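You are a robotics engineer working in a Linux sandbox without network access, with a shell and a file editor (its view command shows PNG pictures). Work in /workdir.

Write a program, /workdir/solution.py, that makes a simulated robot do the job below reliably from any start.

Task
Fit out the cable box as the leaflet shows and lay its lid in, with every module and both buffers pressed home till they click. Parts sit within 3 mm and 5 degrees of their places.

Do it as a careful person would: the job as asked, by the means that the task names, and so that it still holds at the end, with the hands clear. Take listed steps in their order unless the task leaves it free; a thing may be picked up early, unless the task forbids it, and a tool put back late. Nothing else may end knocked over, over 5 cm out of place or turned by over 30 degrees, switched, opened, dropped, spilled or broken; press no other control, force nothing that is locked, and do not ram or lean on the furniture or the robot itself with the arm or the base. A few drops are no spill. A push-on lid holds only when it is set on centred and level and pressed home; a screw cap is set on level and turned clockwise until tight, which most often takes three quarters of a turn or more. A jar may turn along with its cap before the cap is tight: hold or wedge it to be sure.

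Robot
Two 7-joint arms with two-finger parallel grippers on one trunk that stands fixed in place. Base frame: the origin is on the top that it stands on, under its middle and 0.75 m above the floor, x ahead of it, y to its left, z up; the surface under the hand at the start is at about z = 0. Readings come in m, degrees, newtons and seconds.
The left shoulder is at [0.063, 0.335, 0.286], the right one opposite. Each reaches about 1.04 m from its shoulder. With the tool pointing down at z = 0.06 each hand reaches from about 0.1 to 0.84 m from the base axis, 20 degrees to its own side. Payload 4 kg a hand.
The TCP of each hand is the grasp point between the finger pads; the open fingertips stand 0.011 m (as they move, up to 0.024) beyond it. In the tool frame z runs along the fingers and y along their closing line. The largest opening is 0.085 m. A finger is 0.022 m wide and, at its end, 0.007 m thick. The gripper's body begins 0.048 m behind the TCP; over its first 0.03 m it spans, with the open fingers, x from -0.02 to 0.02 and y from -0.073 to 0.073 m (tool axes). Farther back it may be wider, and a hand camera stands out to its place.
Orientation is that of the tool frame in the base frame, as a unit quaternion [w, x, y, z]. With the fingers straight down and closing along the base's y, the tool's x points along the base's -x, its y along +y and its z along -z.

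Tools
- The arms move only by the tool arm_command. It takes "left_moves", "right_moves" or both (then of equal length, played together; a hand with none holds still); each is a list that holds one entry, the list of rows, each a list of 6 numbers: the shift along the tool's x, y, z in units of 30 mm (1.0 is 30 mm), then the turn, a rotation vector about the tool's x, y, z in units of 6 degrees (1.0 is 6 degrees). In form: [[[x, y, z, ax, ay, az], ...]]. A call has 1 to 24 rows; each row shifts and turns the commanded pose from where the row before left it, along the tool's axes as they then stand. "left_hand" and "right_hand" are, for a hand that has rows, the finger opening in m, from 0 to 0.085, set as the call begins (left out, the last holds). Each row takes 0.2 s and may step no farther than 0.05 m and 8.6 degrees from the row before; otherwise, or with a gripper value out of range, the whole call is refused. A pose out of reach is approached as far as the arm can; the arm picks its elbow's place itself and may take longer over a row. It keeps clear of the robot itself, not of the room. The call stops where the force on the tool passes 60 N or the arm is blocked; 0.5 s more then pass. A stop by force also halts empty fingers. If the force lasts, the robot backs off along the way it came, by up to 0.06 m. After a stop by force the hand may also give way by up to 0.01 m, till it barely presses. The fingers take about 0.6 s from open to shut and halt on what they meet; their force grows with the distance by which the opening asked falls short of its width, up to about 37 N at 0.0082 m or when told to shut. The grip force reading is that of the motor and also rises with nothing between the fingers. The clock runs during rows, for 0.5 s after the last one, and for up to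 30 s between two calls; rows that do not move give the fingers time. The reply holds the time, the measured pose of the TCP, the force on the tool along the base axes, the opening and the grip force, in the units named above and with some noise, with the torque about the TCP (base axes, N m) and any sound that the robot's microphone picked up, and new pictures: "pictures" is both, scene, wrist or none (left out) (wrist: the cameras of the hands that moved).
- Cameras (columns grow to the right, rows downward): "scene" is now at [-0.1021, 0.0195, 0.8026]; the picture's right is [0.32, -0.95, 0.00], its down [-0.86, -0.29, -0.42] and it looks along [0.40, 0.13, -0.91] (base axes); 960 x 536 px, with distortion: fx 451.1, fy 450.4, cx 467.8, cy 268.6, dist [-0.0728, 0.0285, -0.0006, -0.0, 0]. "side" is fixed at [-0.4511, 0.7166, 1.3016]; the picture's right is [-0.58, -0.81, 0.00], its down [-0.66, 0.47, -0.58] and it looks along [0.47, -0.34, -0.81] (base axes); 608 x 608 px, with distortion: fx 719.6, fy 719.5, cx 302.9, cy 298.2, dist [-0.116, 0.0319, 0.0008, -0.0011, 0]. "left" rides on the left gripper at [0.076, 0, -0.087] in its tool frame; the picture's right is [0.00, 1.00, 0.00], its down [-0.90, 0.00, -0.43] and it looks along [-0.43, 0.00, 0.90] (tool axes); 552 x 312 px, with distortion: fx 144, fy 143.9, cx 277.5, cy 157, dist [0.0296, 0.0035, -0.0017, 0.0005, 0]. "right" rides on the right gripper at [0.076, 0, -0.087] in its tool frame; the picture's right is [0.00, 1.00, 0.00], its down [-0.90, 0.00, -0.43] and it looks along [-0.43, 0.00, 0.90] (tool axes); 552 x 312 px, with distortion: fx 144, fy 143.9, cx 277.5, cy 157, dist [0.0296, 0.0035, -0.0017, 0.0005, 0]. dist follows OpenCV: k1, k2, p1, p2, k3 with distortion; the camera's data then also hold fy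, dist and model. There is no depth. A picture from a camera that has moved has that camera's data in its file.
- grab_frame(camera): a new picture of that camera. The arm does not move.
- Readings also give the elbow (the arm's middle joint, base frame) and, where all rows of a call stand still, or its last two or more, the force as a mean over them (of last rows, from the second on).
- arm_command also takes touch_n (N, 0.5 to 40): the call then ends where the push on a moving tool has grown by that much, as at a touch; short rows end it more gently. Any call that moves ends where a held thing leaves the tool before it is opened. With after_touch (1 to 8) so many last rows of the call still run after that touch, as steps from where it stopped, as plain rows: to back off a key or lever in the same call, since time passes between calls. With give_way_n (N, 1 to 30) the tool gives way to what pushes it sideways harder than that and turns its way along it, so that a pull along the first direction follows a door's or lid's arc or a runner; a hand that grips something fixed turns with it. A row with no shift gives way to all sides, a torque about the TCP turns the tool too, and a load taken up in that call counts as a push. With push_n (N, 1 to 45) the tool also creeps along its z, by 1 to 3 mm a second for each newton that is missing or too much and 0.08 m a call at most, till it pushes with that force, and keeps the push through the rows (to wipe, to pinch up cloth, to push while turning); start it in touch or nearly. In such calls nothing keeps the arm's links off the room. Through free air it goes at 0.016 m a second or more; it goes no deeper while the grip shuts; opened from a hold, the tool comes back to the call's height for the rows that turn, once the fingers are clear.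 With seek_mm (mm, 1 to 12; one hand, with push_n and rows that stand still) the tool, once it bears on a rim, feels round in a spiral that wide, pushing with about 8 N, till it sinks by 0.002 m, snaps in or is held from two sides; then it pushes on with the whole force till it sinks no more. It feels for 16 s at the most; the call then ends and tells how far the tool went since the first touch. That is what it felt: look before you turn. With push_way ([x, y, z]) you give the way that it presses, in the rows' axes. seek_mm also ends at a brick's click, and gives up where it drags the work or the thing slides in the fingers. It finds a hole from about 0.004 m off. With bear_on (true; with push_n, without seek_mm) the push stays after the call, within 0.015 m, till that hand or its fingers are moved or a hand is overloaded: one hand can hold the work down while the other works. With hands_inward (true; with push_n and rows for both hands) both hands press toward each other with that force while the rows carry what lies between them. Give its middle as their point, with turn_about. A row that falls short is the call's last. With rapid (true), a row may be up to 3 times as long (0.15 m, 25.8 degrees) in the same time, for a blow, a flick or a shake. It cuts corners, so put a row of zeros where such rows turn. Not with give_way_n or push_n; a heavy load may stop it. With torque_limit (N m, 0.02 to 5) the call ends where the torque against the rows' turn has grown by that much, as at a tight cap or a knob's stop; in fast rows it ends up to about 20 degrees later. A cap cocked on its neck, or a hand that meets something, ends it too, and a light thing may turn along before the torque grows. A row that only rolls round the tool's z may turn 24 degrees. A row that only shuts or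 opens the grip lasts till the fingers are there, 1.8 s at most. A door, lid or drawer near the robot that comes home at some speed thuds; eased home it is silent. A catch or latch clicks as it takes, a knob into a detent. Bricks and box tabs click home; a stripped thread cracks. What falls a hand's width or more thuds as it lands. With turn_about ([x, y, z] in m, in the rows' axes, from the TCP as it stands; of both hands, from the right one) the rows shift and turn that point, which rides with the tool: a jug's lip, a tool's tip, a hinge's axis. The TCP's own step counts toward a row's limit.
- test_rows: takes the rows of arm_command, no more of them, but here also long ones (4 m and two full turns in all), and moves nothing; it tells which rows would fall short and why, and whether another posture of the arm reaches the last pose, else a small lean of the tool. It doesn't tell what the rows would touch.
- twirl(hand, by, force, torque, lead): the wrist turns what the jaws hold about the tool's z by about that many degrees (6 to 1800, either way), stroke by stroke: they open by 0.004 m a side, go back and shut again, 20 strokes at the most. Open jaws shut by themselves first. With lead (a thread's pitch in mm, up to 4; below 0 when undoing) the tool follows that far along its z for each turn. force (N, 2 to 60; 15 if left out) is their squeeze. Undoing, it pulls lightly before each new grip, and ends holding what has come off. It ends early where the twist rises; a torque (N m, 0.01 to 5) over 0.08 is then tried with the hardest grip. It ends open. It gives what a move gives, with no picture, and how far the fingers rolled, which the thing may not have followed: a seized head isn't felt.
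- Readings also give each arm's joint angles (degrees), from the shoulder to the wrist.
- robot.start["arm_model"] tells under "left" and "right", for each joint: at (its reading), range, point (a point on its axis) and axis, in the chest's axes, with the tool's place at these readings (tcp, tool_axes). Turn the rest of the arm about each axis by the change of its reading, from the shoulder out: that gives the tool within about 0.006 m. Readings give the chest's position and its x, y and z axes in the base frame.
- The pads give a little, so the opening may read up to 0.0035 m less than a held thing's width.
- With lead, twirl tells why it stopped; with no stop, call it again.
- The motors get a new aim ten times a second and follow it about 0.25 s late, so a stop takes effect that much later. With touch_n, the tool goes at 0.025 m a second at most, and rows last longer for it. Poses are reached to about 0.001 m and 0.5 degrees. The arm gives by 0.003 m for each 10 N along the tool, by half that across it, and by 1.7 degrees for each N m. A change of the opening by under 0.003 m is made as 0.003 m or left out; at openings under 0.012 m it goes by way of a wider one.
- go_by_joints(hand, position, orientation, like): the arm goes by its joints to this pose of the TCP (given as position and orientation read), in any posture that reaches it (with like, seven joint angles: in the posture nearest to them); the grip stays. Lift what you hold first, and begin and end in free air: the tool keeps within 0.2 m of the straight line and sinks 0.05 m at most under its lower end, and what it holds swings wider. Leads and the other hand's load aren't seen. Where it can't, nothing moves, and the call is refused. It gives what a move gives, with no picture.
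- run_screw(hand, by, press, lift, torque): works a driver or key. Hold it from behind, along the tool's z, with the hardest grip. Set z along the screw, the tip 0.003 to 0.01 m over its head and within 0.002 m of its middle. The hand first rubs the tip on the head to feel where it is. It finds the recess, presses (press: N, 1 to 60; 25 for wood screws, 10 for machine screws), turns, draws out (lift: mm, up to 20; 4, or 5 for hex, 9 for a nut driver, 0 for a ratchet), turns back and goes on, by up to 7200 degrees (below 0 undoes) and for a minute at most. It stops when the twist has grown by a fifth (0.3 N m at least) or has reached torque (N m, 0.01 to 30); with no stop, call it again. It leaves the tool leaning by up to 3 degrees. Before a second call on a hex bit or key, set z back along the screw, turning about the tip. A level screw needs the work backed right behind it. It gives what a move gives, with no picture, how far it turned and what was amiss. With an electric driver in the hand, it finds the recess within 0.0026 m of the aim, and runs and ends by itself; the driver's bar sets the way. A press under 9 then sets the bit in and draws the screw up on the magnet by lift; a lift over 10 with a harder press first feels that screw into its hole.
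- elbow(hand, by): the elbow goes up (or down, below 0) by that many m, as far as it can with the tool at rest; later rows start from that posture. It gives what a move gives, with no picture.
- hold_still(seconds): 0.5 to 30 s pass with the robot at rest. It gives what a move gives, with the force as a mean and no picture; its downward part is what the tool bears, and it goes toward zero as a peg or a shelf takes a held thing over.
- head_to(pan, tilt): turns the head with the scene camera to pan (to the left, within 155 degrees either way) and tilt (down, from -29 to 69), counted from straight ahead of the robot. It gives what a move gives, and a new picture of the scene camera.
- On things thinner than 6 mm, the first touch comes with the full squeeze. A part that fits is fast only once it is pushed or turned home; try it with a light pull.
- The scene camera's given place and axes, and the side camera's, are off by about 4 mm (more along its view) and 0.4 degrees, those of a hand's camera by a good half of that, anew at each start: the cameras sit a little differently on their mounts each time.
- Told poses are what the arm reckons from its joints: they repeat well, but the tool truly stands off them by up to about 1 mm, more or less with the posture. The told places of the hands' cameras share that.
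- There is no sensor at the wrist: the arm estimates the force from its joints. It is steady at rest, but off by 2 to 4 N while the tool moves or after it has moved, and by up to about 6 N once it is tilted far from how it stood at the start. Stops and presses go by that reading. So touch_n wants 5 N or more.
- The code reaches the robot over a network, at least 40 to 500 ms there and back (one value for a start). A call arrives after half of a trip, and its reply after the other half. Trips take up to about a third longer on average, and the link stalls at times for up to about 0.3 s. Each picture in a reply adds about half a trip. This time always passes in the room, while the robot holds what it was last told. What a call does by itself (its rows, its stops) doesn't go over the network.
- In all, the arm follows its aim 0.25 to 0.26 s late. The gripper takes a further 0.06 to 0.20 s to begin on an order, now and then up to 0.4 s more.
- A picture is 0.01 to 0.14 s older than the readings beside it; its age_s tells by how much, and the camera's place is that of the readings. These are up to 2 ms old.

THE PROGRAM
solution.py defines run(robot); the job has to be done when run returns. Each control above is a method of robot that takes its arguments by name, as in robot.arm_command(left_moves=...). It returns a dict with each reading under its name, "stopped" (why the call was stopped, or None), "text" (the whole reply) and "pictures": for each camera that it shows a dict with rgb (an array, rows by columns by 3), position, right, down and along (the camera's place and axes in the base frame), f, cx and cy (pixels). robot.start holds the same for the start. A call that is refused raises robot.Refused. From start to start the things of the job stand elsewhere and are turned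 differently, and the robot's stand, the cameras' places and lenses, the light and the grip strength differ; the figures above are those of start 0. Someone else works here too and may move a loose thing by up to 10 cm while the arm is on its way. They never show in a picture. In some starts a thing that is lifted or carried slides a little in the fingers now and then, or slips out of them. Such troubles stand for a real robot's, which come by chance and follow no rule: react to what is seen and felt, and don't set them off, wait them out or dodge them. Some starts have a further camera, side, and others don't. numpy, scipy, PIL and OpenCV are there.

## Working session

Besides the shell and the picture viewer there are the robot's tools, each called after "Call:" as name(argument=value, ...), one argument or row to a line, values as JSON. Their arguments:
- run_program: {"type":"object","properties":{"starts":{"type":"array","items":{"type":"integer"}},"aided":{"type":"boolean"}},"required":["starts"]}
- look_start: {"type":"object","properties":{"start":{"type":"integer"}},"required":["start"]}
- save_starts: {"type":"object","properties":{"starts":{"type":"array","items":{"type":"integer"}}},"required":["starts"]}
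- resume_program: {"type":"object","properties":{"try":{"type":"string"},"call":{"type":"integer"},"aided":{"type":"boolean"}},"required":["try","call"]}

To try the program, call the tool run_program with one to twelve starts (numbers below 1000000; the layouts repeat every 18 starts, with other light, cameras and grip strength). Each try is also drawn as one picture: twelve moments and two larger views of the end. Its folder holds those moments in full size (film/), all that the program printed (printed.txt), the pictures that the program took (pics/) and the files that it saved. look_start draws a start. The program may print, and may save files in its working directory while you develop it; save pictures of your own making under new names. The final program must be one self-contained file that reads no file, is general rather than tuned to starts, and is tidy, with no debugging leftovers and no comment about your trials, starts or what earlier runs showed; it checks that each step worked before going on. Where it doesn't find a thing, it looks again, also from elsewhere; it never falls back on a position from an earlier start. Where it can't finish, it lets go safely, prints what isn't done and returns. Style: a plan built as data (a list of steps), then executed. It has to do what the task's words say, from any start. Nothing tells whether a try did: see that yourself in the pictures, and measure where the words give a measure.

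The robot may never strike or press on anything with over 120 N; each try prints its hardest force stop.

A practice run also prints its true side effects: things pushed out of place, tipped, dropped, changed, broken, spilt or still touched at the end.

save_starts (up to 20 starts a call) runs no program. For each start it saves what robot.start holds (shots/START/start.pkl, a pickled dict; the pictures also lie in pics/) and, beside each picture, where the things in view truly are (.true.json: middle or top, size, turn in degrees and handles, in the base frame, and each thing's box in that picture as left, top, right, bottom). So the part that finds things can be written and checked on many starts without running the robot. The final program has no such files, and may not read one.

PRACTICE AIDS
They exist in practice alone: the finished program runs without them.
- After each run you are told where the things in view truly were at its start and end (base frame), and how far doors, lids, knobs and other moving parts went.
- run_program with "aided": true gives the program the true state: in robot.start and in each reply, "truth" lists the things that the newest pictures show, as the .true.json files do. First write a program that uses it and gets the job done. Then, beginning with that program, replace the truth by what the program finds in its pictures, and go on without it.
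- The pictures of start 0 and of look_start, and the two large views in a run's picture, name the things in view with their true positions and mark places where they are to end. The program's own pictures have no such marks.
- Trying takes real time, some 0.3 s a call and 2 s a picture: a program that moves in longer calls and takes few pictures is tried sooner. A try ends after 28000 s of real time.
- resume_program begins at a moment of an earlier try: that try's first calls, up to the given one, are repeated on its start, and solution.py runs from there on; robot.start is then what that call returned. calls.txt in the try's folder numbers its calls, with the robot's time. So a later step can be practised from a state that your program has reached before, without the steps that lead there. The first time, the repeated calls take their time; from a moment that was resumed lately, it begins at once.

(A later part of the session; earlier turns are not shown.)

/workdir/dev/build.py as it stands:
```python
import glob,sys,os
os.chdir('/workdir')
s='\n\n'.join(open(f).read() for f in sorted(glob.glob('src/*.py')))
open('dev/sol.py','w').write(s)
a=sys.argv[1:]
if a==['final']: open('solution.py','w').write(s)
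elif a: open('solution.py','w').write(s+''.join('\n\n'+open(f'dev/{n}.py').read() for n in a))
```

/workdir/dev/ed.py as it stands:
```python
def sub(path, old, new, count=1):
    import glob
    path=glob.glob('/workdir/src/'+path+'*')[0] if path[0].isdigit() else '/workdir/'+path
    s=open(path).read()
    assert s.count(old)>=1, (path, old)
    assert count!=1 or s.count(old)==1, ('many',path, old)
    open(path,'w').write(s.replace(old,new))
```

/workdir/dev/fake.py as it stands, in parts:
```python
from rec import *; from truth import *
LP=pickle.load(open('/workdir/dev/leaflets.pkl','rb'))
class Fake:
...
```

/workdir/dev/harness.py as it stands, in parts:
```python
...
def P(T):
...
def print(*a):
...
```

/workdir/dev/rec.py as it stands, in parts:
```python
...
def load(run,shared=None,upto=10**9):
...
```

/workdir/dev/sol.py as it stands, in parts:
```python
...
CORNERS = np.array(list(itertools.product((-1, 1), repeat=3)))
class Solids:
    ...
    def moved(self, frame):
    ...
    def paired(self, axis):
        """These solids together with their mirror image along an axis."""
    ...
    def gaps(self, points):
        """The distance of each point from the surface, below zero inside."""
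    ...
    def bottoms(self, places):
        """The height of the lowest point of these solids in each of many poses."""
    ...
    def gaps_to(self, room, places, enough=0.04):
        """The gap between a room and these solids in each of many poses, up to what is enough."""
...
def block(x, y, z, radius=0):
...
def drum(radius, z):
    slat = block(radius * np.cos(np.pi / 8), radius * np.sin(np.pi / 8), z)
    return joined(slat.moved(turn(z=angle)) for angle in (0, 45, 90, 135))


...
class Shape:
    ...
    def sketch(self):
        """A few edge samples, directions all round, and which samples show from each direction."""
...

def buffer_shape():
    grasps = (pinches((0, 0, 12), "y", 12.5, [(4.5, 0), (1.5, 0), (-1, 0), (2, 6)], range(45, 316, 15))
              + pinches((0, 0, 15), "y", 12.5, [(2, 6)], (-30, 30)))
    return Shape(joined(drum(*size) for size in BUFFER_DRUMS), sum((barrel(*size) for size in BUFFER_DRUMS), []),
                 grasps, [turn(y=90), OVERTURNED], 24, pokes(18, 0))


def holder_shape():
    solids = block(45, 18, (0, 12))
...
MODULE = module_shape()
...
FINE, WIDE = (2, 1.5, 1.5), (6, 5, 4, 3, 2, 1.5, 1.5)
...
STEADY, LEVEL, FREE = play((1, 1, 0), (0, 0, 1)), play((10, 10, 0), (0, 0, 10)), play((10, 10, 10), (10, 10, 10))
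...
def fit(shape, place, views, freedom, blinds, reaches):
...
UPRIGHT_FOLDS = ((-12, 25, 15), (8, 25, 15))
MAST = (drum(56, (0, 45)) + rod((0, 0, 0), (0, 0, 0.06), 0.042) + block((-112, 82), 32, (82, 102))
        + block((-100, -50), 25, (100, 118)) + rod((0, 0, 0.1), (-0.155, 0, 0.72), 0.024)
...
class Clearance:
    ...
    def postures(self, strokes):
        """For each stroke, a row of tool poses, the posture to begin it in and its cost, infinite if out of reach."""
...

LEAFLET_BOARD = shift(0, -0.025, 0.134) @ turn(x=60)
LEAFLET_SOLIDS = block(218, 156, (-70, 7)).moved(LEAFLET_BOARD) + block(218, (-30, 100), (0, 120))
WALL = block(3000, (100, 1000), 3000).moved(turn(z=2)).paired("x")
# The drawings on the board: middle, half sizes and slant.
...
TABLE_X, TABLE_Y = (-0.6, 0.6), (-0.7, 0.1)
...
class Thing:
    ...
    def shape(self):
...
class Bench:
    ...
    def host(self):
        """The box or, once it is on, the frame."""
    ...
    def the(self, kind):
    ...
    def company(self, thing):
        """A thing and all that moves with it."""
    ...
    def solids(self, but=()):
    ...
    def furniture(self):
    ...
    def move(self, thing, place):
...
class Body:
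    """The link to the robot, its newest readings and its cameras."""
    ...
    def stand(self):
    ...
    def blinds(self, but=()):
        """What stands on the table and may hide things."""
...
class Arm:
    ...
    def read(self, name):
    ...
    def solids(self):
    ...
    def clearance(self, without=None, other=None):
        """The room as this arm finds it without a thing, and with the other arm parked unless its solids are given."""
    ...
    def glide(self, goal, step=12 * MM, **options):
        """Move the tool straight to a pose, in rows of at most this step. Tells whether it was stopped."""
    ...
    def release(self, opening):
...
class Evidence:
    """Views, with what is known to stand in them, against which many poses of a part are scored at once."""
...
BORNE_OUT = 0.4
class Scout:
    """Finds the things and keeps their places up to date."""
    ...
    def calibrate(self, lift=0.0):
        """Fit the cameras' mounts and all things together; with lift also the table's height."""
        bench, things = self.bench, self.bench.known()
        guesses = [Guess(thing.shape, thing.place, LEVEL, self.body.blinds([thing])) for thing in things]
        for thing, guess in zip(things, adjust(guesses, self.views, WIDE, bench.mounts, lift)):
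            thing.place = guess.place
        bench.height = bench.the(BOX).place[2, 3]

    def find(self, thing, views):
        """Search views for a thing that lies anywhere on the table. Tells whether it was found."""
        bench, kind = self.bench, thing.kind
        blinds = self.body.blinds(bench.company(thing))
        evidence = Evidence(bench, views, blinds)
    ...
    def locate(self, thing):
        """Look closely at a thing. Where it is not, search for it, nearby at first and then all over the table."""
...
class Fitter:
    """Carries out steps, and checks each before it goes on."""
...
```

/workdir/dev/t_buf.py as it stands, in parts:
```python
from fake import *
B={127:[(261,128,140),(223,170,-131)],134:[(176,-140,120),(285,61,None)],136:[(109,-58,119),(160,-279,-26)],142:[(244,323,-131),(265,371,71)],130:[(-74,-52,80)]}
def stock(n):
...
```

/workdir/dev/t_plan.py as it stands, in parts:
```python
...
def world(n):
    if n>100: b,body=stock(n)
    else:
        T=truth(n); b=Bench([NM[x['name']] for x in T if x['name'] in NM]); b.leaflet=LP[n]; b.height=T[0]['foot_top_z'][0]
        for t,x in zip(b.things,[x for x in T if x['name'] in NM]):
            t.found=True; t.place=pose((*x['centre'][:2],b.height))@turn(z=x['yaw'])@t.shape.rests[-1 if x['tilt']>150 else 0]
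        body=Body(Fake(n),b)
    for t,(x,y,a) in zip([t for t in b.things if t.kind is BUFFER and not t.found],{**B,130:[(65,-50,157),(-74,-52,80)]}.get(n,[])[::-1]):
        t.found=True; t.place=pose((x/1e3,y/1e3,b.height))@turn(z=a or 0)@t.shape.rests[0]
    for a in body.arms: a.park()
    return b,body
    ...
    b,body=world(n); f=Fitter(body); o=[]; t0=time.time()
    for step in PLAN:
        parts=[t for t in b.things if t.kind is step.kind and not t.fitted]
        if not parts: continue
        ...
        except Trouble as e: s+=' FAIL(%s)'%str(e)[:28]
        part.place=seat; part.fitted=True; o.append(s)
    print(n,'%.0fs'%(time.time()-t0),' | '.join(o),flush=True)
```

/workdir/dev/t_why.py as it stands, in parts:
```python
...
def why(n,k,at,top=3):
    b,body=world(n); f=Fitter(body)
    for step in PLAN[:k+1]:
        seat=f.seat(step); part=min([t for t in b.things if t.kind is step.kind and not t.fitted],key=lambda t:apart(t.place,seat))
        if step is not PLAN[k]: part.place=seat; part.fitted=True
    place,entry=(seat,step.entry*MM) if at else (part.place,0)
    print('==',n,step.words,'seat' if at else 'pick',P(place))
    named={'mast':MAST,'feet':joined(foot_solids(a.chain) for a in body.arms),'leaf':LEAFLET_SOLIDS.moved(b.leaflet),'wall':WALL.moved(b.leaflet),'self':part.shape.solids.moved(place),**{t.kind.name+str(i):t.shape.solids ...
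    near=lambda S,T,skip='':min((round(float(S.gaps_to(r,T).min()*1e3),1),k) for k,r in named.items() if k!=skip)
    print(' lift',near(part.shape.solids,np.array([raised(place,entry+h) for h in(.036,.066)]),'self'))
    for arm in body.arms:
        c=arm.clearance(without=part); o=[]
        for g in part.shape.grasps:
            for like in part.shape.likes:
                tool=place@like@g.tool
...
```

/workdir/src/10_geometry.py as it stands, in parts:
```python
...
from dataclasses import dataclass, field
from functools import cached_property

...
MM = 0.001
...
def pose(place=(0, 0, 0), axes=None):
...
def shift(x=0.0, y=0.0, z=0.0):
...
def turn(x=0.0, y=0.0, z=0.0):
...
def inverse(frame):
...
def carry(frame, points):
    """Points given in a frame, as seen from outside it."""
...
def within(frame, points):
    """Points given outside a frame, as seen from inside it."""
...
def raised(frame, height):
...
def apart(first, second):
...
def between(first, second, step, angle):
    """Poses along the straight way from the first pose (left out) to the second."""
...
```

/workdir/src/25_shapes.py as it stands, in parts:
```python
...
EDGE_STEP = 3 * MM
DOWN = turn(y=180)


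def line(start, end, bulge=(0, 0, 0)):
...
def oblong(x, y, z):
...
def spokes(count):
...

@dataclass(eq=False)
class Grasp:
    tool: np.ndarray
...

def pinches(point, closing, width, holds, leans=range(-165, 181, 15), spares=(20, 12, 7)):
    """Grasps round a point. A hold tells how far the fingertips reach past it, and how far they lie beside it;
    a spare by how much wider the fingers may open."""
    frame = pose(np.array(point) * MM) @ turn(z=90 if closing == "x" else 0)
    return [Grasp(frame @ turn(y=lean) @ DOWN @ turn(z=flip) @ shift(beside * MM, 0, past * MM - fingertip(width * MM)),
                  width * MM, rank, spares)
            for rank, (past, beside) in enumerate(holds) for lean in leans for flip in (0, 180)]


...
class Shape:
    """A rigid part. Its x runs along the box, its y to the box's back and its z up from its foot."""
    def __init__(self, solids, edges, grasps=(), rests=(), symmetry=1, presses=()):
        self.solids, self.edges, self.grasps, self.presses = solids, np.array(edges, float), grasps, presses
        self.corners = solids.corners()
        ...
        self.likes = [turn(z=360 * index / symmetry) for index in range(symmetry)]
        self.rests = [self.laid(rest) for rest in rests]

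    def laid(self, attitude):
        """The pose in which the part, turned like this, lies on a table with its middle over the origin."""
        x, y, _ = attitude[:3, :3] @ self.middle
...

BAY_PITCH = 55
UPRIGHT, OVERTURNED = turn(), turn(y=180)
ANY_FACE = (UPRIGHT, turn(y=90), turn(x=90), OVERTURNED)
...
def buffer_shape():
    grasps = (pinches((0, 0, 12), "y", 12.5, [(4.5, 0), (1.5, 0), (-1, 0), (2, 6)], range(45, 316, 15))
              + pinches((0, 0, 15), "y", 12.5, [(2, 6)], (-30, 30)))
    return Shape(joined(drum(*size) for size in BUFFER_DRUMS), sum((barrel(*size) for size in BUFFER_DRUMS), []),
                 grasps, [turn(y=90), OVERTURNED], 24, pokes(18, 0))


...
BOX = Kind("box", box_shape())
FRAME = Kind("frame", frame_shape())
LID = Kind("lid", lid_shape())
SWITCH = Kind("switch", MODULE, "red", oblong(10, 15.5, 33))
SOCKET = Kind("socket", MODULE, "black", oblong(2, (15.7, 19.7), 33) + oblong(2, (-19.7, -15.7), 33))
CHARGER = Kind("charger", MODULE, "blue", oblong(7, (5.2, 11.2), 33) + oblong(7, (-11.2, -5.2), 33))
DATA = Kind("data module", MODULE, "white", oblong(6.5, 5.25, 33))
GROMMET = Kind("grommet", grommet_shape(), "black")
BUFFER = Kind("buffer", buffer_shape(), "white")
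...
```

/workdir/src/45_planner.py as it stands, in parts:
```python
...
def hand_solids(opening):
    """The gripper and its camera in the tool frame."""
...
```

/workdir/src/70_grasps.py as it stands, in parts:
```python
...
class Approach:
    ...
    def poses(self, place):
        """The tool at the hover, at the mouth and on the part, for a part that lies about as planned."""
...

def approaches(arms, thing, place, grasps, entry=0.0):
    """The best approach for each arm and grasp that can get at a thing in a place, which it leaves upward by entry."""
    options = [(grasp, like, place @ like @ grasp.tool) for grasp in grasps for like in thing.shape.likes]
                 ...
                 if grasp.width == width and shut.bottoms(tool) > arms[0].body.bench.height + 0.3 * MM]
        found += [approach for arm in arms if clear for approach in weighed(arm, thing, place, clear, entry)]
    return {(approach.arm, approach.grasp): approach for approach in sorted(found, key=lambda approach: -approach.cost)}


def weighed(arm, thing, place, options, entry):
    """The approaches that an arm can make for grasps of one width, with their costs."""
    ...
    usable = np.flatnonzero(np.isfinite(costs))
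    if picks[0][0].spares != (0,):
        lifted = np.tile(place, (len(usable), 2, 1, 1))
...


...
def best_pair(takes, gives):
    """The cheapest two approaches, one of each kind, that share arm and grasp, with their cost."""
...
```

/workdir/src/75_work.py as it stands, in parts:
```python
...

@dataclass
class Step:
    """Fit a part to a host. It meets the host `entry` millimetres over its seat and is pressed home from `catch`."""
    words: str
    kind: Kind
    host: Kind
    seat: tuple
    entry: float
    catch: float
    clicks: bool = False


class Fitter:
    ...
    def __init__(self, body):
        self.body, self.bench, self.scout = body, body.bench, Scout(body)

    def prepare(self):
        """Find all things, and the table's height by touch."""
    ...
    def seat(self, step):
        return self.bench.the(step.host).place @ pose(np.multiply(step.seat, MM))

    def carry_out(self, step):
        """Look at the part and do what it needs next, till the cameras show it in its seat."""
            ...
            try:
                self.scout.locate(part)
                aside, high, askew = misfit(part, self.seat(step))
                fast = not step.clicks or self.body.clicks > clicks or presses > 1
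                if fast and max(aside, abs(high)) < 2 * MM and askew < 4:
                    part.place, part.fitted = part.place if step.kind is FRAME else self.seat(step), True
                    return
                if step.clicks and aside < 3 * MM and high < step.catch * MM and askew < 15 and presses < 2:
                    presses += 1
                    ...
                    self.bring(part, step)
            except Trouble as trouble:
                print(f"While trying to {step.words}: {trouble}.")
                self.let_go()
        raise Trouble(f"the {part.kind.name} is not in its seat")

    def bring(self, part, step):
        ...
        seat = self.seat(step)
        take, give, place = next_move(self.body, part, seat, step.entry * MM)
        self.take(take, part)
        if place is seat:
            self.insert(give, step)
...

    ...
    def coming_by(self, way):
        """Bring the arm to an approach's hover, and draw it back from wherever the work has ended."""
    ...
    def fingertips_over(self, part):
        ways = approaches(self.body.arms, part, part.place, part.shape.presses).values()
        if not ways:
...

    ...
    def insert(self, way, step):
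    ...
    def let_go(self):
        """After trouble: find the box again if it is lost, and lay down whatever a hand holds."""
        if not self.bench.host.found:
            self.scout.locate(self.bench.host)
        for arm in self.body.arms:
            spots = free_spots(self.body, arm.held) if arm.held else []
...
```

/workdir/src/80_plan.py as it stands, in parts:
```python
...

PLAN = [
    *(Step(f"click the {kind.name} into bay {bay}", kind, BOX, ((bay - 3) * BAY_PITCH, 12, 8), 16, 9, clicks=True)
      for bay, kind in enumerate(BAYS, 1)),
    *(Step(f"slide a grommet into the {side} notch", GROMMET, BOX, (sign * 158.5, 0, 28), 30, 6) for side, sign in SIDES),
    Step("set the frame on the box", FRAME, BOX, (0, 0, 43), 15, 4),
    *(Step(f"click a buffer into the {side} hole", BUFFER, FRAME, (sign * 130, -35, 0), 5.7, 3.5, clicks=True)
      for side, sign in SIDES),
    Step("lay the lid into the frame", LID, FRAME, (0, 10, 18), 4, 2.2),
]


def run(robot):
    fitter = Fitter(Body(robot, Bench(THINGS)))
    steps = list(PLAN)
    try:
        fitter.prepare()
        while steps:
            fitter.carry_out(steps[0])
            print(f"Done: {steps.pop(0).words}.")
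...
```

```bash
cd /workdir && python - <<'EOF'
import sys,re; sys.path.insert(0,'/workdir/dev')
from ed import sub
s=open('src/45_planner.py').read()
m=re.search(r'def hand_solids.*?\n\n\n',s,flags=re.S); hs=m.group(0); open('src/45_planner.py','w').write(s.replace(hs,''))
sub('25','def pinches(','@cache\n'+hs+'def pinches(')
sub('10','from functools import cached_property','from functools import cache, cached_property')
sub('25','''    frame = pose(np.array(point) * MM) @ turn(z=90 if closing == "x" else 0)''','''    frame = pose(np.array(point) * MM) @ closing''')
s=open('src/25_shapes.py').read()
s=re.sub(r'(pinches\(\([^)]*\)), "([xy])"',lambda m:m.group(1)+', ALONG_'+m.group(2).upper(),s); open('src/25_shapes.py','w').write(s)
sub('25','DOWN = turn(y=180)\n','DOWN = turn(y=180)\nALONG_X, ALONG_Y, ALONG_Z = turn(z=90), turn(), turn(x=90)\n')
sub('25','''range(45, 316, 15))
              + pinches((0, 0, 15), ALONG_Y, 12.5, [(2, 6)], (-30, 30)))
''','''range(45, 181, 15))
              + pinches((0, 0, 15), ALONG_Y, 12.5, [(2, 6)], [30])
              + pinches((0, 0, 9), ALONG_Z, 18, [(4.5, 0), (4.5, 6), (4.5, -6)], [90], cost=2))
    for skew in (-22, 22):
        grasps += pinches((0, 0, 12), turn(x=skew), 16, [(4.5, 0)], range(60, 121, 15), cost=3)
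''')
sub('25','spares=(20, 12, 7)):','spares=(20, 12, 7), cost=0):')
sub('25','enumerate(holds) for','enumerate(holds, cost) for')
sub('25','''        self.solids, self.edges, self.grasps, self.presses = solids, np.array(edges, float), grasps, presses''','''        self.solids, self.edges, self.presses = solids, np.array(edges, float), presses''')
sub('25','''        self.rests = [self.laid(rest) for rest in rests]
''','''        self.rests = [self.laid(rest) for rest in rests]
        lying = np.reshape([rest @ like for rest in self.rests for like in self.likes], (-1, 4, 4))
        self.grasps = [grasp for grasp in grasps if hand_solids(grasp.width).bottoms(lying @ grasp.tool).max() > 0]
''')
sub('25','''    grasps = pinches((0, 61.2, 18), ALONG_Y, 17.5, [(14, 0), (8, 0)], range(-45, 46, 15))
''','''    grasps = [grasp for y, cost in ((61.2, 0), (-61.4, 4))
              for grasp in pinches((0, y, 18), ALONG_Y, 17.5, [(14, 0), (8, 0)], range(-45, 46, 15), cost=cost)]
''')
sub('50','''LEAFLET_BOARD = shift(0, -0.025, 0.134) @ turn(x=60)
LEAFLET_SOLIDS = block(218, 156, (-70, 7)).moved(LEAFLET_BOARD) + block(218, (-30, 100), (0, 120))
WALL = block(3000, (100, 1000), 3000).moved(turn(z=2)).paired("x")''','''LEAFLET_BOARD = shift(0, -0.023, 0.134) @ turn(x=59.7)
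LEAFLET_SHEET = Shape(block(210, 148.5, (-3, 0)), oblong(210, 148.5, 0))
LEAFLET_SOLIDS = block(213, 150, (-70, 1)).moved(LEAFLET_BOARD) + block(213, (-25, 100), (0, 120))
WALL = block(3000, (100, 1000), 3000).moved(turn(z=1.5)).paired("x")''')
sub('64','''        bench.height = bench.the(BOX).place[2, 3]
''','''        bench.height = bench.the(BOX).place[2, 3]
        board = raised(bench.leaflet, bench.height - bench.leaflet[2, 3]) @ LEAFLET_BOARD
        sheet = fit(LEAFLET_SHEET, board, self.views, LEVEL, bench.solids(), (8, 8) + WIDE)
        if sheet.support > BORNE_OUT:
            bench.leaflet = sheet.place @ inverse(LEAFLET_BOARD)
''')
sub('70','''def approaches(arms, thing, place, grasps, entry=0.0):
    """The best approach for each arm and grasp that can get at a thing in a place, which it leaves upward by entry."""''','''def approaches(arms, thing, place, grasps, entry=0.0, laden=True):
    """The best approach for each arm and grasp that can get at a thing in a place, and take it along if laden."""''')
sub('70','clear, entry)]','clear, entry, laden)]')
sub('70','options, entry):','options, entry, laden):')
sub('70','if picks[0][0].spares != (0,):','if laden:')
sub('75','part.shape.presses).values()','part.shape.presses, laden=False).values()')
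sub('75','''    """Fit a part to a host. It meets the host `entry` millimetres over its seat and is pressed home from `catch`."""
    words: str
    kind: Kind
    host: Kind
    seat: tuple
    entry: float
    catch: float
    clicks: bool = False
''','''    """Fit a part to its seat in the box. It meets the box `entry` over the seat, and is in once it is below `catch`."""
    words: str
    kind: Kind
    seat: np.ndarray
    entry: float
    catch: float
    clicks: bool = False
''')
sub('75','@dataclass\nclass Step','@dataclass(eq=False)\nclass Step')
sub('75','self.bench.the(step.host).place @ pose(np.multiply(step.seat, MM))','self.box.place @ step.seat')
sub('75','step.entry * MM','step.entry',9); sub('75','step.catch * MM','step.catch',9)
sub('75','''        self.body, self.bench, self.scout = body, body.bench, Scout(body)
''','''        self.body, self.bench, self.scout = body, body.bench, Scout(body)
        self.box = self.bench.the(BOX)
''')
s=open('src/75_work.py').read()
m=re.search(r'    def take\(self.*?\n\n',s,flags=re.S); old=m.group(0)
lines=old.split('\n'); new='    def grip(self, arm, way, part):\n        """From the hover, look at the part once more, come down round it and close the fingers."""\n'+lines[1]+'\n'+'\n'.join(l[4:] for l in lines[3:])
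open('src/75_work.py','w').write(s.replace(old,new))
sub('75','''        self.take(take, part)
''','''        with self.coming_by(take) as arm:
            self.grip(arm, take, part)
''')
sub('75','''    def carry_out(self, step):''','''    def make_room(self, steps):
        """Shift the box a little if the hands cannot get at all these steps' seats where it stands."""
        for _ in range(3):
            take, place = box_shift(self.body, steps)
            if not take:
                return
            with self.trying("shift the box"), self.coming_by(take) as arm:
                self.grip(arm, take, self.box)
                try:
                    tool = take.poses(place)[-1]
                    arm.glide(raised(arm.tool, 4 * MM), 2 * MM)
                    arm.glide(raised(tool, 4 * MM), 4 * MM, touch_n=20)
                    arm.glide(raised(arm.tool, -4 * MM), 2 * MM)
                finally:
                    arm.release(take.opening)
            self.scout.locate(self.box)

    @contextmanager
    def trying(self, words):
        """After trouble, find the box again if it is lost and lay down what a hand still holds."""
        try:
            yield
        except Trouble as trouble:
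            print(f"While trying to {words}: {trouble}.")
            if not self.box.found:
                self.scout.locate(self.bench.host)
            self.let_go()

    def carry_out(self, step):''')
sub('75','''            try:
                self.scout.locate(part)''','''            with self.trying(step.words):
                self.scout.locate(part)''')
sub('75','''            except Trouble as trouble:
                print(f"While trying to {step.words}: {trouble}.")
                self.let_go()
''','')
sub('75','''        """After trouble: find the box again if it is lost, and lay down whatever a hand holds."""
        if not self.bench.host.found:
            self.scout.locate(self.bench.host)
''','''        """Lay down at a free spot whatever a hand holds."""
''')
sub('75','part.place if step.kind is FRAME else self.seat(step), True','self.seat(step), True')
open('src/70_grasps.py','a').write('''

def box_shift(body, steps):
    """How to take the box and where to shift it so that the hands get at the seats; (None, None) if it is to stay."""
    bench, box = body.bench, body.bench.the(BOX)
    start, room = box.place, body.blinds(bench.company(box))

    def handy(step, place):
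        bench.move(box, place)
        ways = approaches(body.arms, Thing(step.kind), place @ step.seat, step.kind.shape.grasps, step.entry)
        bench.move(box, start)
        return any(way.cost < 3.2 for way in ways.values())

    def ways(place):
        return approaches(body.arms, box, place, box.shape.grasps, 30 * MM, laden=False)

    awkward = [step for step in steps if not handy(step, start)]
    places = np.array([start @ pose(spoke * length) @ turn(z=yaw)
                       for yaw in (0, 12, -12, 24, -24) for length in (0.044, 0.025) for spoke in spokes(12)])
    ways_there = np.array([between(start, place, apart(start, place) / 3.5, 90) for place in places])
    corners = np.array([within(bench.leaflet, carry(place, box.shape.corners))[:, :2] for place in places])
    clear = ((box.shape.solids.gaps_to(room, ways_there) > np.array([1, 2, 4, 12]) * MM).all(1)
             & (corners > (TABLE_X[0], TABLE_Y[0])).all((1, 2)) & (corners[..., 0] < TABLE_X[1]).all(1))
    for place in places[clear] if awkward else ():
        if all(handy(step, place) for step in awkward + steps):
            cost, take, _ = best_pair(ways(start), ways(place))
            if np.isfinite(cost):
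                return take, place
    return None, None
''')
s=open('src/80_plan.py').read()
s=re.sub(r'PLAN = \[.*?\n\]\n','''PLAN = [
    Step("click the switch into bay 1", SWITCH, shift(-0.110, 0.012, 0.008), 16 * MM, 9 * MM, clicks=True),
    Step("click a socket into bay 2", SOCKET, shift(-0.055, 0.012, 0.008), 16 * MM, 9 * MM, clicks=True),
    Step("click a socket into bay 3", SOCKET, shift(0.0, 0.012, 0.008), 16 * MM, 9 * MM, clicks=True),
    Step("click the charger into bay 4", CHARGER, shift(0.055, 0.012, 0.008), 16 * MM, 9 * MM, clicks=True),
    Step("click the data module into bay 5", DATA, shift(0.110, 0.012, 0.008), 16 * MM, 9 * MM, clicks=True),
    Step("slide a grommet into the left notch", GROMMET, shift(-0.1585, 0.0, 0.028), 30 * MM, 6 * MM),
    Step("slide a grommet into the right notch", GROMMET, shift(0.1585, 0.0, 0.028), 30 * MM, 6 * MM),
    Step("set the frame on the box", FRAME, shift(0.0, 0.0, 0.043), 15 * MM, 4 * MM),
    Step("click a buffer into the left hole", BUFFER, shift(-0.130, -0.035, 0.043), 5.7 * MM, 3.5 * MM, clicks=True),
    Step("click a buffer into the right hole", BUFFER, shift(0.130, -0.035, 0.043), 5.7 * MM, 3.5 * MM, clicks=True),
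    Step("lay the lid into the frame", LID, shift(0.0, 0.010, 0.061), 4 * MM, 2.2 * MM),
]
''',s,flags=re.S)
s=re.sub(r'BAYS = .*\nSIDES = .*\n','',s).replace('''        fitter.prepare()
''','''        fitter.prepare()
        fitter.make_room(steps)
''')
open('src/80_plan.py','w').write(s)
sub('25','BAY_PITCH = 55\n','')
sub('dev/t_plan.py','''    for step in PLAN:
        parts''','''    take,place=box_shift(body,PLAN)
    if take: o.append('SHIFT '+P(inverse(f.box.place)@place)); f.box.place=place
    for step in PLAN:
        parts''')
sub('dev/t_plan.py','''        body=Body(Fake(n),b)
''','''        body=Body(Fake(n),b)
        for x in T:
            if 'leaflet' in x['name']: b.leaflet=pose((*x['centre'][:2],b.height))@turn(z=x['yaw'])
''')
sub('dev/t_plan.py','    if n>100: b,body=stock(n)','    if n>100: b,body=stock(n); s=Scout(body); s.views=load(f"start{n}",b.mounts,18)[4:]; s.calibrate()')
sub('dev/t_buf.py','(285,61,None)','(284,60,-68)')
sub('dev/t_plan.py','''o.append(s)
''','''o+=[s]*(step.kind in(BUFFER,FRAME) or 'FAIL' in s)
''')
EOF
python dev/build.py harness; cd dev; export OMP_NUM_THREADS=1 OPENBLAS_NUM_THREADS=1; (python t_plan.py 0 127 2 3 130 5 6 7 134 > p1.txt 2>&1 &  python t_plan.py 9 136 11 12 14 15 142 17 >p2.txt 2>&1; wait); cat p1.txt p2.txt
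```

```text
0 11s fr R1.3/0.5@15 | bu FAIL(no hand can get at the buffe) | bu R3.7/1.4@30
127 14s fr L0.4/0.1 | bu R0.3/0.2 L2.1/1.5@30 | bu R0.1/0.1 L2.2/1.6@30
2 18s fr L0.2/0.1 | bu L1.2/0.8 R2.2/1.5@30 | bu L0.8/1.2 R2.2/1.5@30
3 15s SHIFT (25.0 0.0 0.0 | yaw 0.0 tilt 0.0) | fr L0.5/0.1 | bu R3.8/1.5@30 | bu R2.5/1.5@30
130 24s fr R0.3/1.2@15 | bu L1.7/1.7 R2.9/1.7@30 | bu L1.7/1.2 R2.9/1.9@30
5 22s fr L1.2/0.1 | bu L1.1/1.0 R2.4/1.5@30 | bu L0.2/0.5 R2.4/1.5@30
6 17s fr L0.3/0.4@15 | bu R4.9/1.5@30 | bu L1.0/0.6 R2.7/1.5@30
7 14s fr R0.2/0.5 | bu FAIL(no hand can get at the buffe) | bu L0.8/0.2 R2.3/1.5@30
134 19s fr L1.1/0.1 | bu R0.8/0.8 R2.2/1.5@30 | bu L0.8/0.7 L2.2/1.5@30
9 22s fr L0.4/0.6 | bu FAIL(no hand can get at the seat ) | bu FAIL(there is no way to bring the)
136 22s fr L0.6/0.4@15 | bu R1.1/1.0 L2.3/1.5@30 | bu L2.7/1.5 R2.3/1.5@30
11 22s fr L0.5/0.1 | bu L0.9/1.1 R2.2/1.5@30 | bu R0.8/0.9 R2.6/1.5@30
12 17s fr L0.3/0.6@15 | bu L1.8/1.5 L2.5/2.2@30 | bu R4.3/1.8@30
14 16s fr L0.4/0.8@15 | bu L4.0/2.8@30 | bu L0.4/0.5 R2.2/1.6@30
15 24s fr L0.4/0.1 | bu L0.4/0.2 R3.0/1.5@30 | bu L1.1/0.6 R2.7/1.5@30
142 11s fr L0.3/0.2 | bu R2.2/1.5@30 | bu L4.7/1.5@30
17 14s fr R0.6/0.5 | bu FAIL(no hand can get at the buffe) | bu L0.6/0.3 R2.4/1.5@30
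```

```bash
cd /workdir/dev; sed -i '/functools/d' t_why.py; python t_why.py 0,8,0 7,8,0 17,8,0 9,8,1 9,9,1; cat > t_map.py <<'EOF'
from t_plan import *
def topmap(b,body,c,extra=(),R=.22,s=1.0):
    im=np.full((int(2*R*1000*s),)*2+(3,),255,np.uint8)
    def dr(S,col):
        for pl,h,r in S.parts:
            if (pl[2,3]>.2 and r>.05): continue
            p=carry(pl,CORNERS*h)[:,None,:2]+spokes(16)[:,:2]*r; p=(p.reshape(-1,2)-c[:2])*1000*s*(1,-1)+R*1000*s
            cv2.polylines(im,[cv2.convexHull(p.astype(np.int32))],True,col,1)
    dr(body.stand(),(0,0,0)); dr(b.furniture(),(0,150,0)); dr(b.solids(),(0,0,255))
    for e in extra: dr(e,(255,0,0))
    return im
if __name__=='__main__':
    ims=[]
    for n in (0,7,17,9):
        b,body=world(n); f=Fitter(body)
        for step in PLAN[:9]:
            seat=f.seat(step); part=min([t for t in b.things if t.kind is step.kind and not t.fitted],key=lambda t:apart(t.place,seat))
            if step is not PLAN[8] and n!=9: part.place=seat; part.fitted=True
        ims.append(topmap(b,body,part.middle,R=.11,s=2) if n!=9 else topmap(b,body,f.box.middle,R=.36,s=.61))
    vis.sheet(ims,2,'a.png')
EOF
python t_map.py
```

```text
== 0 click a buffer into the left hole pick (191.0 320.9 5.9 | yaw 153.0 tilt 90.0)
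 lift (30.2, 'frame3')
  left d131 5 [((-10.1, 'grommet2'), 30), ((-10.9, 'grommet2'), 30), ((-12.1, 'frame3'), 45)]
  right d664 12 [((-9.3, 'frame3'), 15), ((-9.9, 'box0'), 21), ((-10.1, 'grommet2'), 30)]
== 7 click a buffer into the left hole pick (79.1 19.6 3.9 | yaw -10.0 tilt 90.0)
 lift (6.8, 'mast')
  left d311 39 [((-0.8, 'mast'), 21), ((-3.2, 'frame3'), 15), ((-4.5, 'frame3'), 15)]
  right d350 47 [((-0.8, 'mast'), 21), ((-3.2, 'frame3'), 15), ((-4.5, 'frame3'), 15)]
== 17 click a buffer into the left hole pick (105.9 -266.4 0.9 | yaw -170.0 tilt 90.0)
 lift (13.6, 'feet')
  left d598 14 [((0.3, 'feet'), 21), ((-4.5, 'feet'), 45), ((-6.7, 'feet'), 21)]
  right d78 3 [((-4.5, 'feet'), 45), ((-19.9, 'frame3'), 60), ((-43.4, 'feet'), 60)]
== 9 click a buffer into the left hole seat (202.6 -58.8 36.0 | yaw 97.0 tilt 0.0)
 lift (23.5, 'frame3')
  left d414 57 [((0.5, 'frame3'), 30), ((-0.2, 'frame3'), 30), ((-0.9, 'frame3'), 30)]
  right d306 68 [((0.7, 'frame3'), 60), ((0.5, 'frame3'), 30), ((-0.2, 'frame3'), 45)]
== 9 click a buffer into the right hole seat (170.9 199.3 36.0 | yaw 97.0 tilt 0.0)
 lift (23.5, 'frame3')
  left d172 66 [((2.0, 'frame3'), 30), ((0.7, 'frame3'), 60), ((0.5, 'frame3'), 30)]
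  right d541 62 [((3.4, 'self'), 30), ((3.1, 'frame3'), 30), ((2.0, 'frame3'), 30)]
```

View /workdir/dev/a.png

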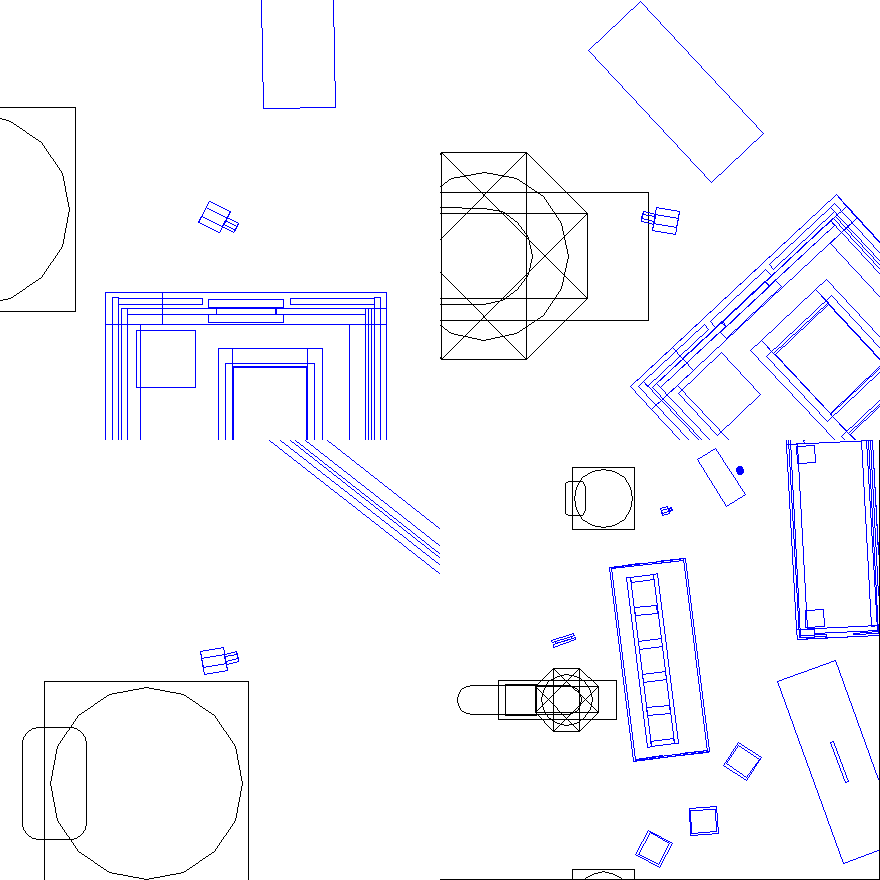

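```bash
cd /workdir && python - <<'EOF'
import sys,re; sys.path.insert(0,'/workdir/dev')
s=open('src/25_shapes.py').read()
s=re.sub(r'def buffer_shape\(\):\n.*?    return Shape','''def buffer_shape():
    grasps = (pinches((0, 0, 15), ALONG_Y, 12.5, [(2, 6)], [30])
              + pinches((0, 0, 12), ALONG_Y, 12.5, [(4.5, 0), (3, 6), (3, -6)], range(45, 181, 15))
              + pinches((0, 0, 9), ALONG_Z, 18, [(4.5, 0), (3, 7), (3, -7)], [90], cost=2))
    for skew, middle, width in ((22, 12, 16), (72, 9, 19.5)):
        for closing in (turn(x=skew), turn(x=-skew)):
            grasps += pinches((0, 0, middle), closing, width, [(4.5, 0), (3, 6), (3, -6)], range(45, 136, 15), cost=4)
    return Shape''',s,flags=re.S)
open('src/25_shapes.py','w').write(s)
from ed import sub
sub('20','''    slat = block(radius * np.cos(np.pi / 8), radius * np.sin(np.pi / 8), z)''','''    slat = block(radius * 0.97, radius * 0.35, z)''')
sub('45','drum(56,','drum(55,')
EOF
python dev/build.py; cd dev;  python t_why.py 0,8,0 7,8,0 17,8,0; python -c "
from sol import *
import collections
print(collections.Counter((g.width,g.cost) for g in BUFFER.shape.grasps), len(MODULE.grasps), len(GROMMET.shape.grasps))
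s=BUFFER.shape; print(s.sketch[2].sum(1).mean(), s.solids.gaps(s.edges[:,0]).min(), s.rests[0][2,3])"; python t_plan.py 0 7 17
```

```text
== 0 click a buffer into the left hole pick (191.0 320.9 6.2 | yaw 153.0 tilt 90.0)
 lift (30.1, 'frame3')
  left d131 24 [((3.5, 'self'), 60), ((3.5, 'self'), 45), ((3.2, 'self'), 45)]
  right d664 41 [((3.3, 'self'), 5), ((2.9, 'self'), 9), ((2.9, 'self'), 5)]
== 7 click a buffer into the left hole pick (79.1 19.6 4.2 | yaw -10.0 tilt 90.0)
 lift (6.3, 'mast')
  left d311 102 [((-5.7, 'mast'), 15), ((-5.7, 'frame3'), 15), ((-6.4, 'mast'), 30)]
  right d350 111 [((-5.7, 'mast'), 15), ((-5.7, 'frame3'), 15), ((-6.4, 'mast'), 30)]
== 17 click a buffer into the left hole pick (105.9 -266.4 1.2 | yaw -170.0 tilt 90.0)
 lift (13.4, 'feet')
  left d598 31 [((-1.5, 'feet'), 30), ((-1.6, 'feet'), 30), ((-4.1, 'feet'), 45)]
  right d78 10 [((-4.1, 'feet'), 45), ((-4.2, 'feet'), 45), ((-6.9, 'frame3'), 45)]
Counter({(0.0195, 5): 24, (0.0195, 6): 24, (0.016, 5): 16, (0.016, 6): 16, (0.0125, 1): 15, (0.0125, 2): 13, (0.0195, 4): 12, (0.0125, 0): 5, (0.016, 4): 4, (0.018000000000000002, 2): 2, (0.018000000000000002, 3): 2, (0.018000000000000002, 4): 2}) 200 234
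33.329015544041454 -2.6074711749963717e-05 0.006208
0 37s fr R1.3/0.5@15 | bu R2.6/2.7 L2.2/1.7@30 | bu R3.7/1.5@30
7 48s fr R0.2/0.5 | bu R3.4/2.1 R2.8/1.5@30 | bu L0.8/0.2 R2.3/1.5@30
17 24s fr R0.6/0.5 | bu FAIL(no hand can get at the buffe) | bu L0.5/0.3 R2.4/1.5@30
```

```bash
cd /workdir && python - <<'EOF'
import sys,re; sys.path.insert(0,'/workdir/dev')
from ed import sub
sub('20','''    slat = block(radius * 0.97, radius * 0.35, z)''','''    slat = block(radius * np.cos(np.pi / 8), radius * np.sin(np.pi / 8), z)''')
sub('25','-(self.corners @ attitude[2, :3]).min()','-(self.edges[:, 0] @ attitude[2, :3]).min()')
EOF
python dev/build.py; cd dev; cat > t1.py <<'EOF'
from t_plan import *
b,body=world(17); f=Fitter(body)
for step in PLAN[:9]:
    seat=f.seat(step); part=min([t for t in b.things if t.kind is step.kind and not t.fitted],key=lambda t:apart(t.place,seat))
    if step is not PLAN[8]: part.place=seat; part.fitted=True
arm=body.arms[0]; c=arm.clearance(without=part)
for g in part.shape.grasps:
  if abs(g.width-.018)<1e-4 and g.cost>2:
    for like in part.shape.likes:
        tool=part.place@like@g.tool
        if -tool[2,2]>.45 and tool[1,2]<-.1:
            st=np.array([[raised(tool,h) for h in (.066,.006,0)]]); H=hand_solids(.025)
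            print(g.cost,tool[:3,2].round(2),'cam',tool[2,0].round(1),'bot %.1f'%(hand_solids(g.width).bottoms(tool)*1e3-b.height*1e3),c.postures(st)[1].round(1),(H.gaps_to(body.stand(),st[0])*1e3).round(1),(H.gaps_to(b.solids(),st[0])*1e3).round(1))
EOF
python t1.py
```

```text
3 [ 0.04 -0.25 -0.97] cam 0.3 bot 2.5 [inf] [-49.8 -40.1 -36.2] [40.   3.5  3.5]
3 [ 0.09 -0.49 -0.87] cam 0.5 bot 1.8 [1.6] [-29.7 -10.  -10. ] [40.   3.5  3.5]
3 [ 0.12 -0.7  -0.71] cam 0.7 bot 1.5 [inf] [-0.6  0.4  0.4] [40.   3.5  3.5]
3 [ 0.15 -0.85 -0.5 ] cam 0.9 bot 1.4 [inf] [ 3.2 -3.5 -6.4] [ 28.2 -10.2 -14.2]
3 [ 0.04 -0.25 -0.97] cam -0.3 bot -1.2 [1.2] [-12.6   1.3   1.3] [40.   3.5  3.5]
3 [ 0.09 -0.49 -0.87] cam -0.5 bot -5.2 [1.6] [8.8 4.9 2.7] [ 40.   -8.8 -10.1]
3 [ 0.12 -0.7  -0.71] cam -0.7 bot -8.4 [inf] [8.8 6.  2.8] [ 7.  -9.6 -9.4]
3 [ 0.15 -0.85 -0.5 ] cam -0.9 bot -32.8 [inf] [  8.  -15.2 -20.3] [-16.7 -22.7 -25.3]
4 [ 0.04 -0.25 -0.97] cam 0.3 bot -1.2 [0.1] [-37.4 -27.9 -24.4] [40.   3.5  3.5]
4 [ 0.09 -0.49 -0.87] cam 0.5 bot -5.2 [1.6] [-20.5  -1.8  -1.8] [40.   3.6  3.5]
4 [ 0.12 -0.7  -0.71] cam 0.7 bot -8.4 [inf] [8.8 6.  2.8] [40.   0.7 -0.9]
4 [ 0.15 -0.85 -0.5 ] cam 0.9 bot -10.7 [inf] [  8.  -15.2 -20.3] [ 15.3 -22.7 -25.3]
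4 [ 0.04 -0.25 -0.97] cam -0.3 bot 2.5 [inf] [-23.5  -8.7  -8.7] [40.   3.5  3.5]
4 [ 0.09 -0.49 -0.87] cam -0.5 bot 1.8 [1.6] [-1.5 -1.5 -1.5] [40.   3.5  0.6]
4 [ 0.12 -0.7  -0.71] cam -0.7 bot 1.5 [inf] [0.4 0.4 0.4] [18.2 -7.2 -6.3]
4 [ 0.15 -0.85 -0.5 ] cam -0.9 bot -20.7 [inf] [ 3.2 -3.5 -6.4] [-12.5 -15.9 -17.3]
```

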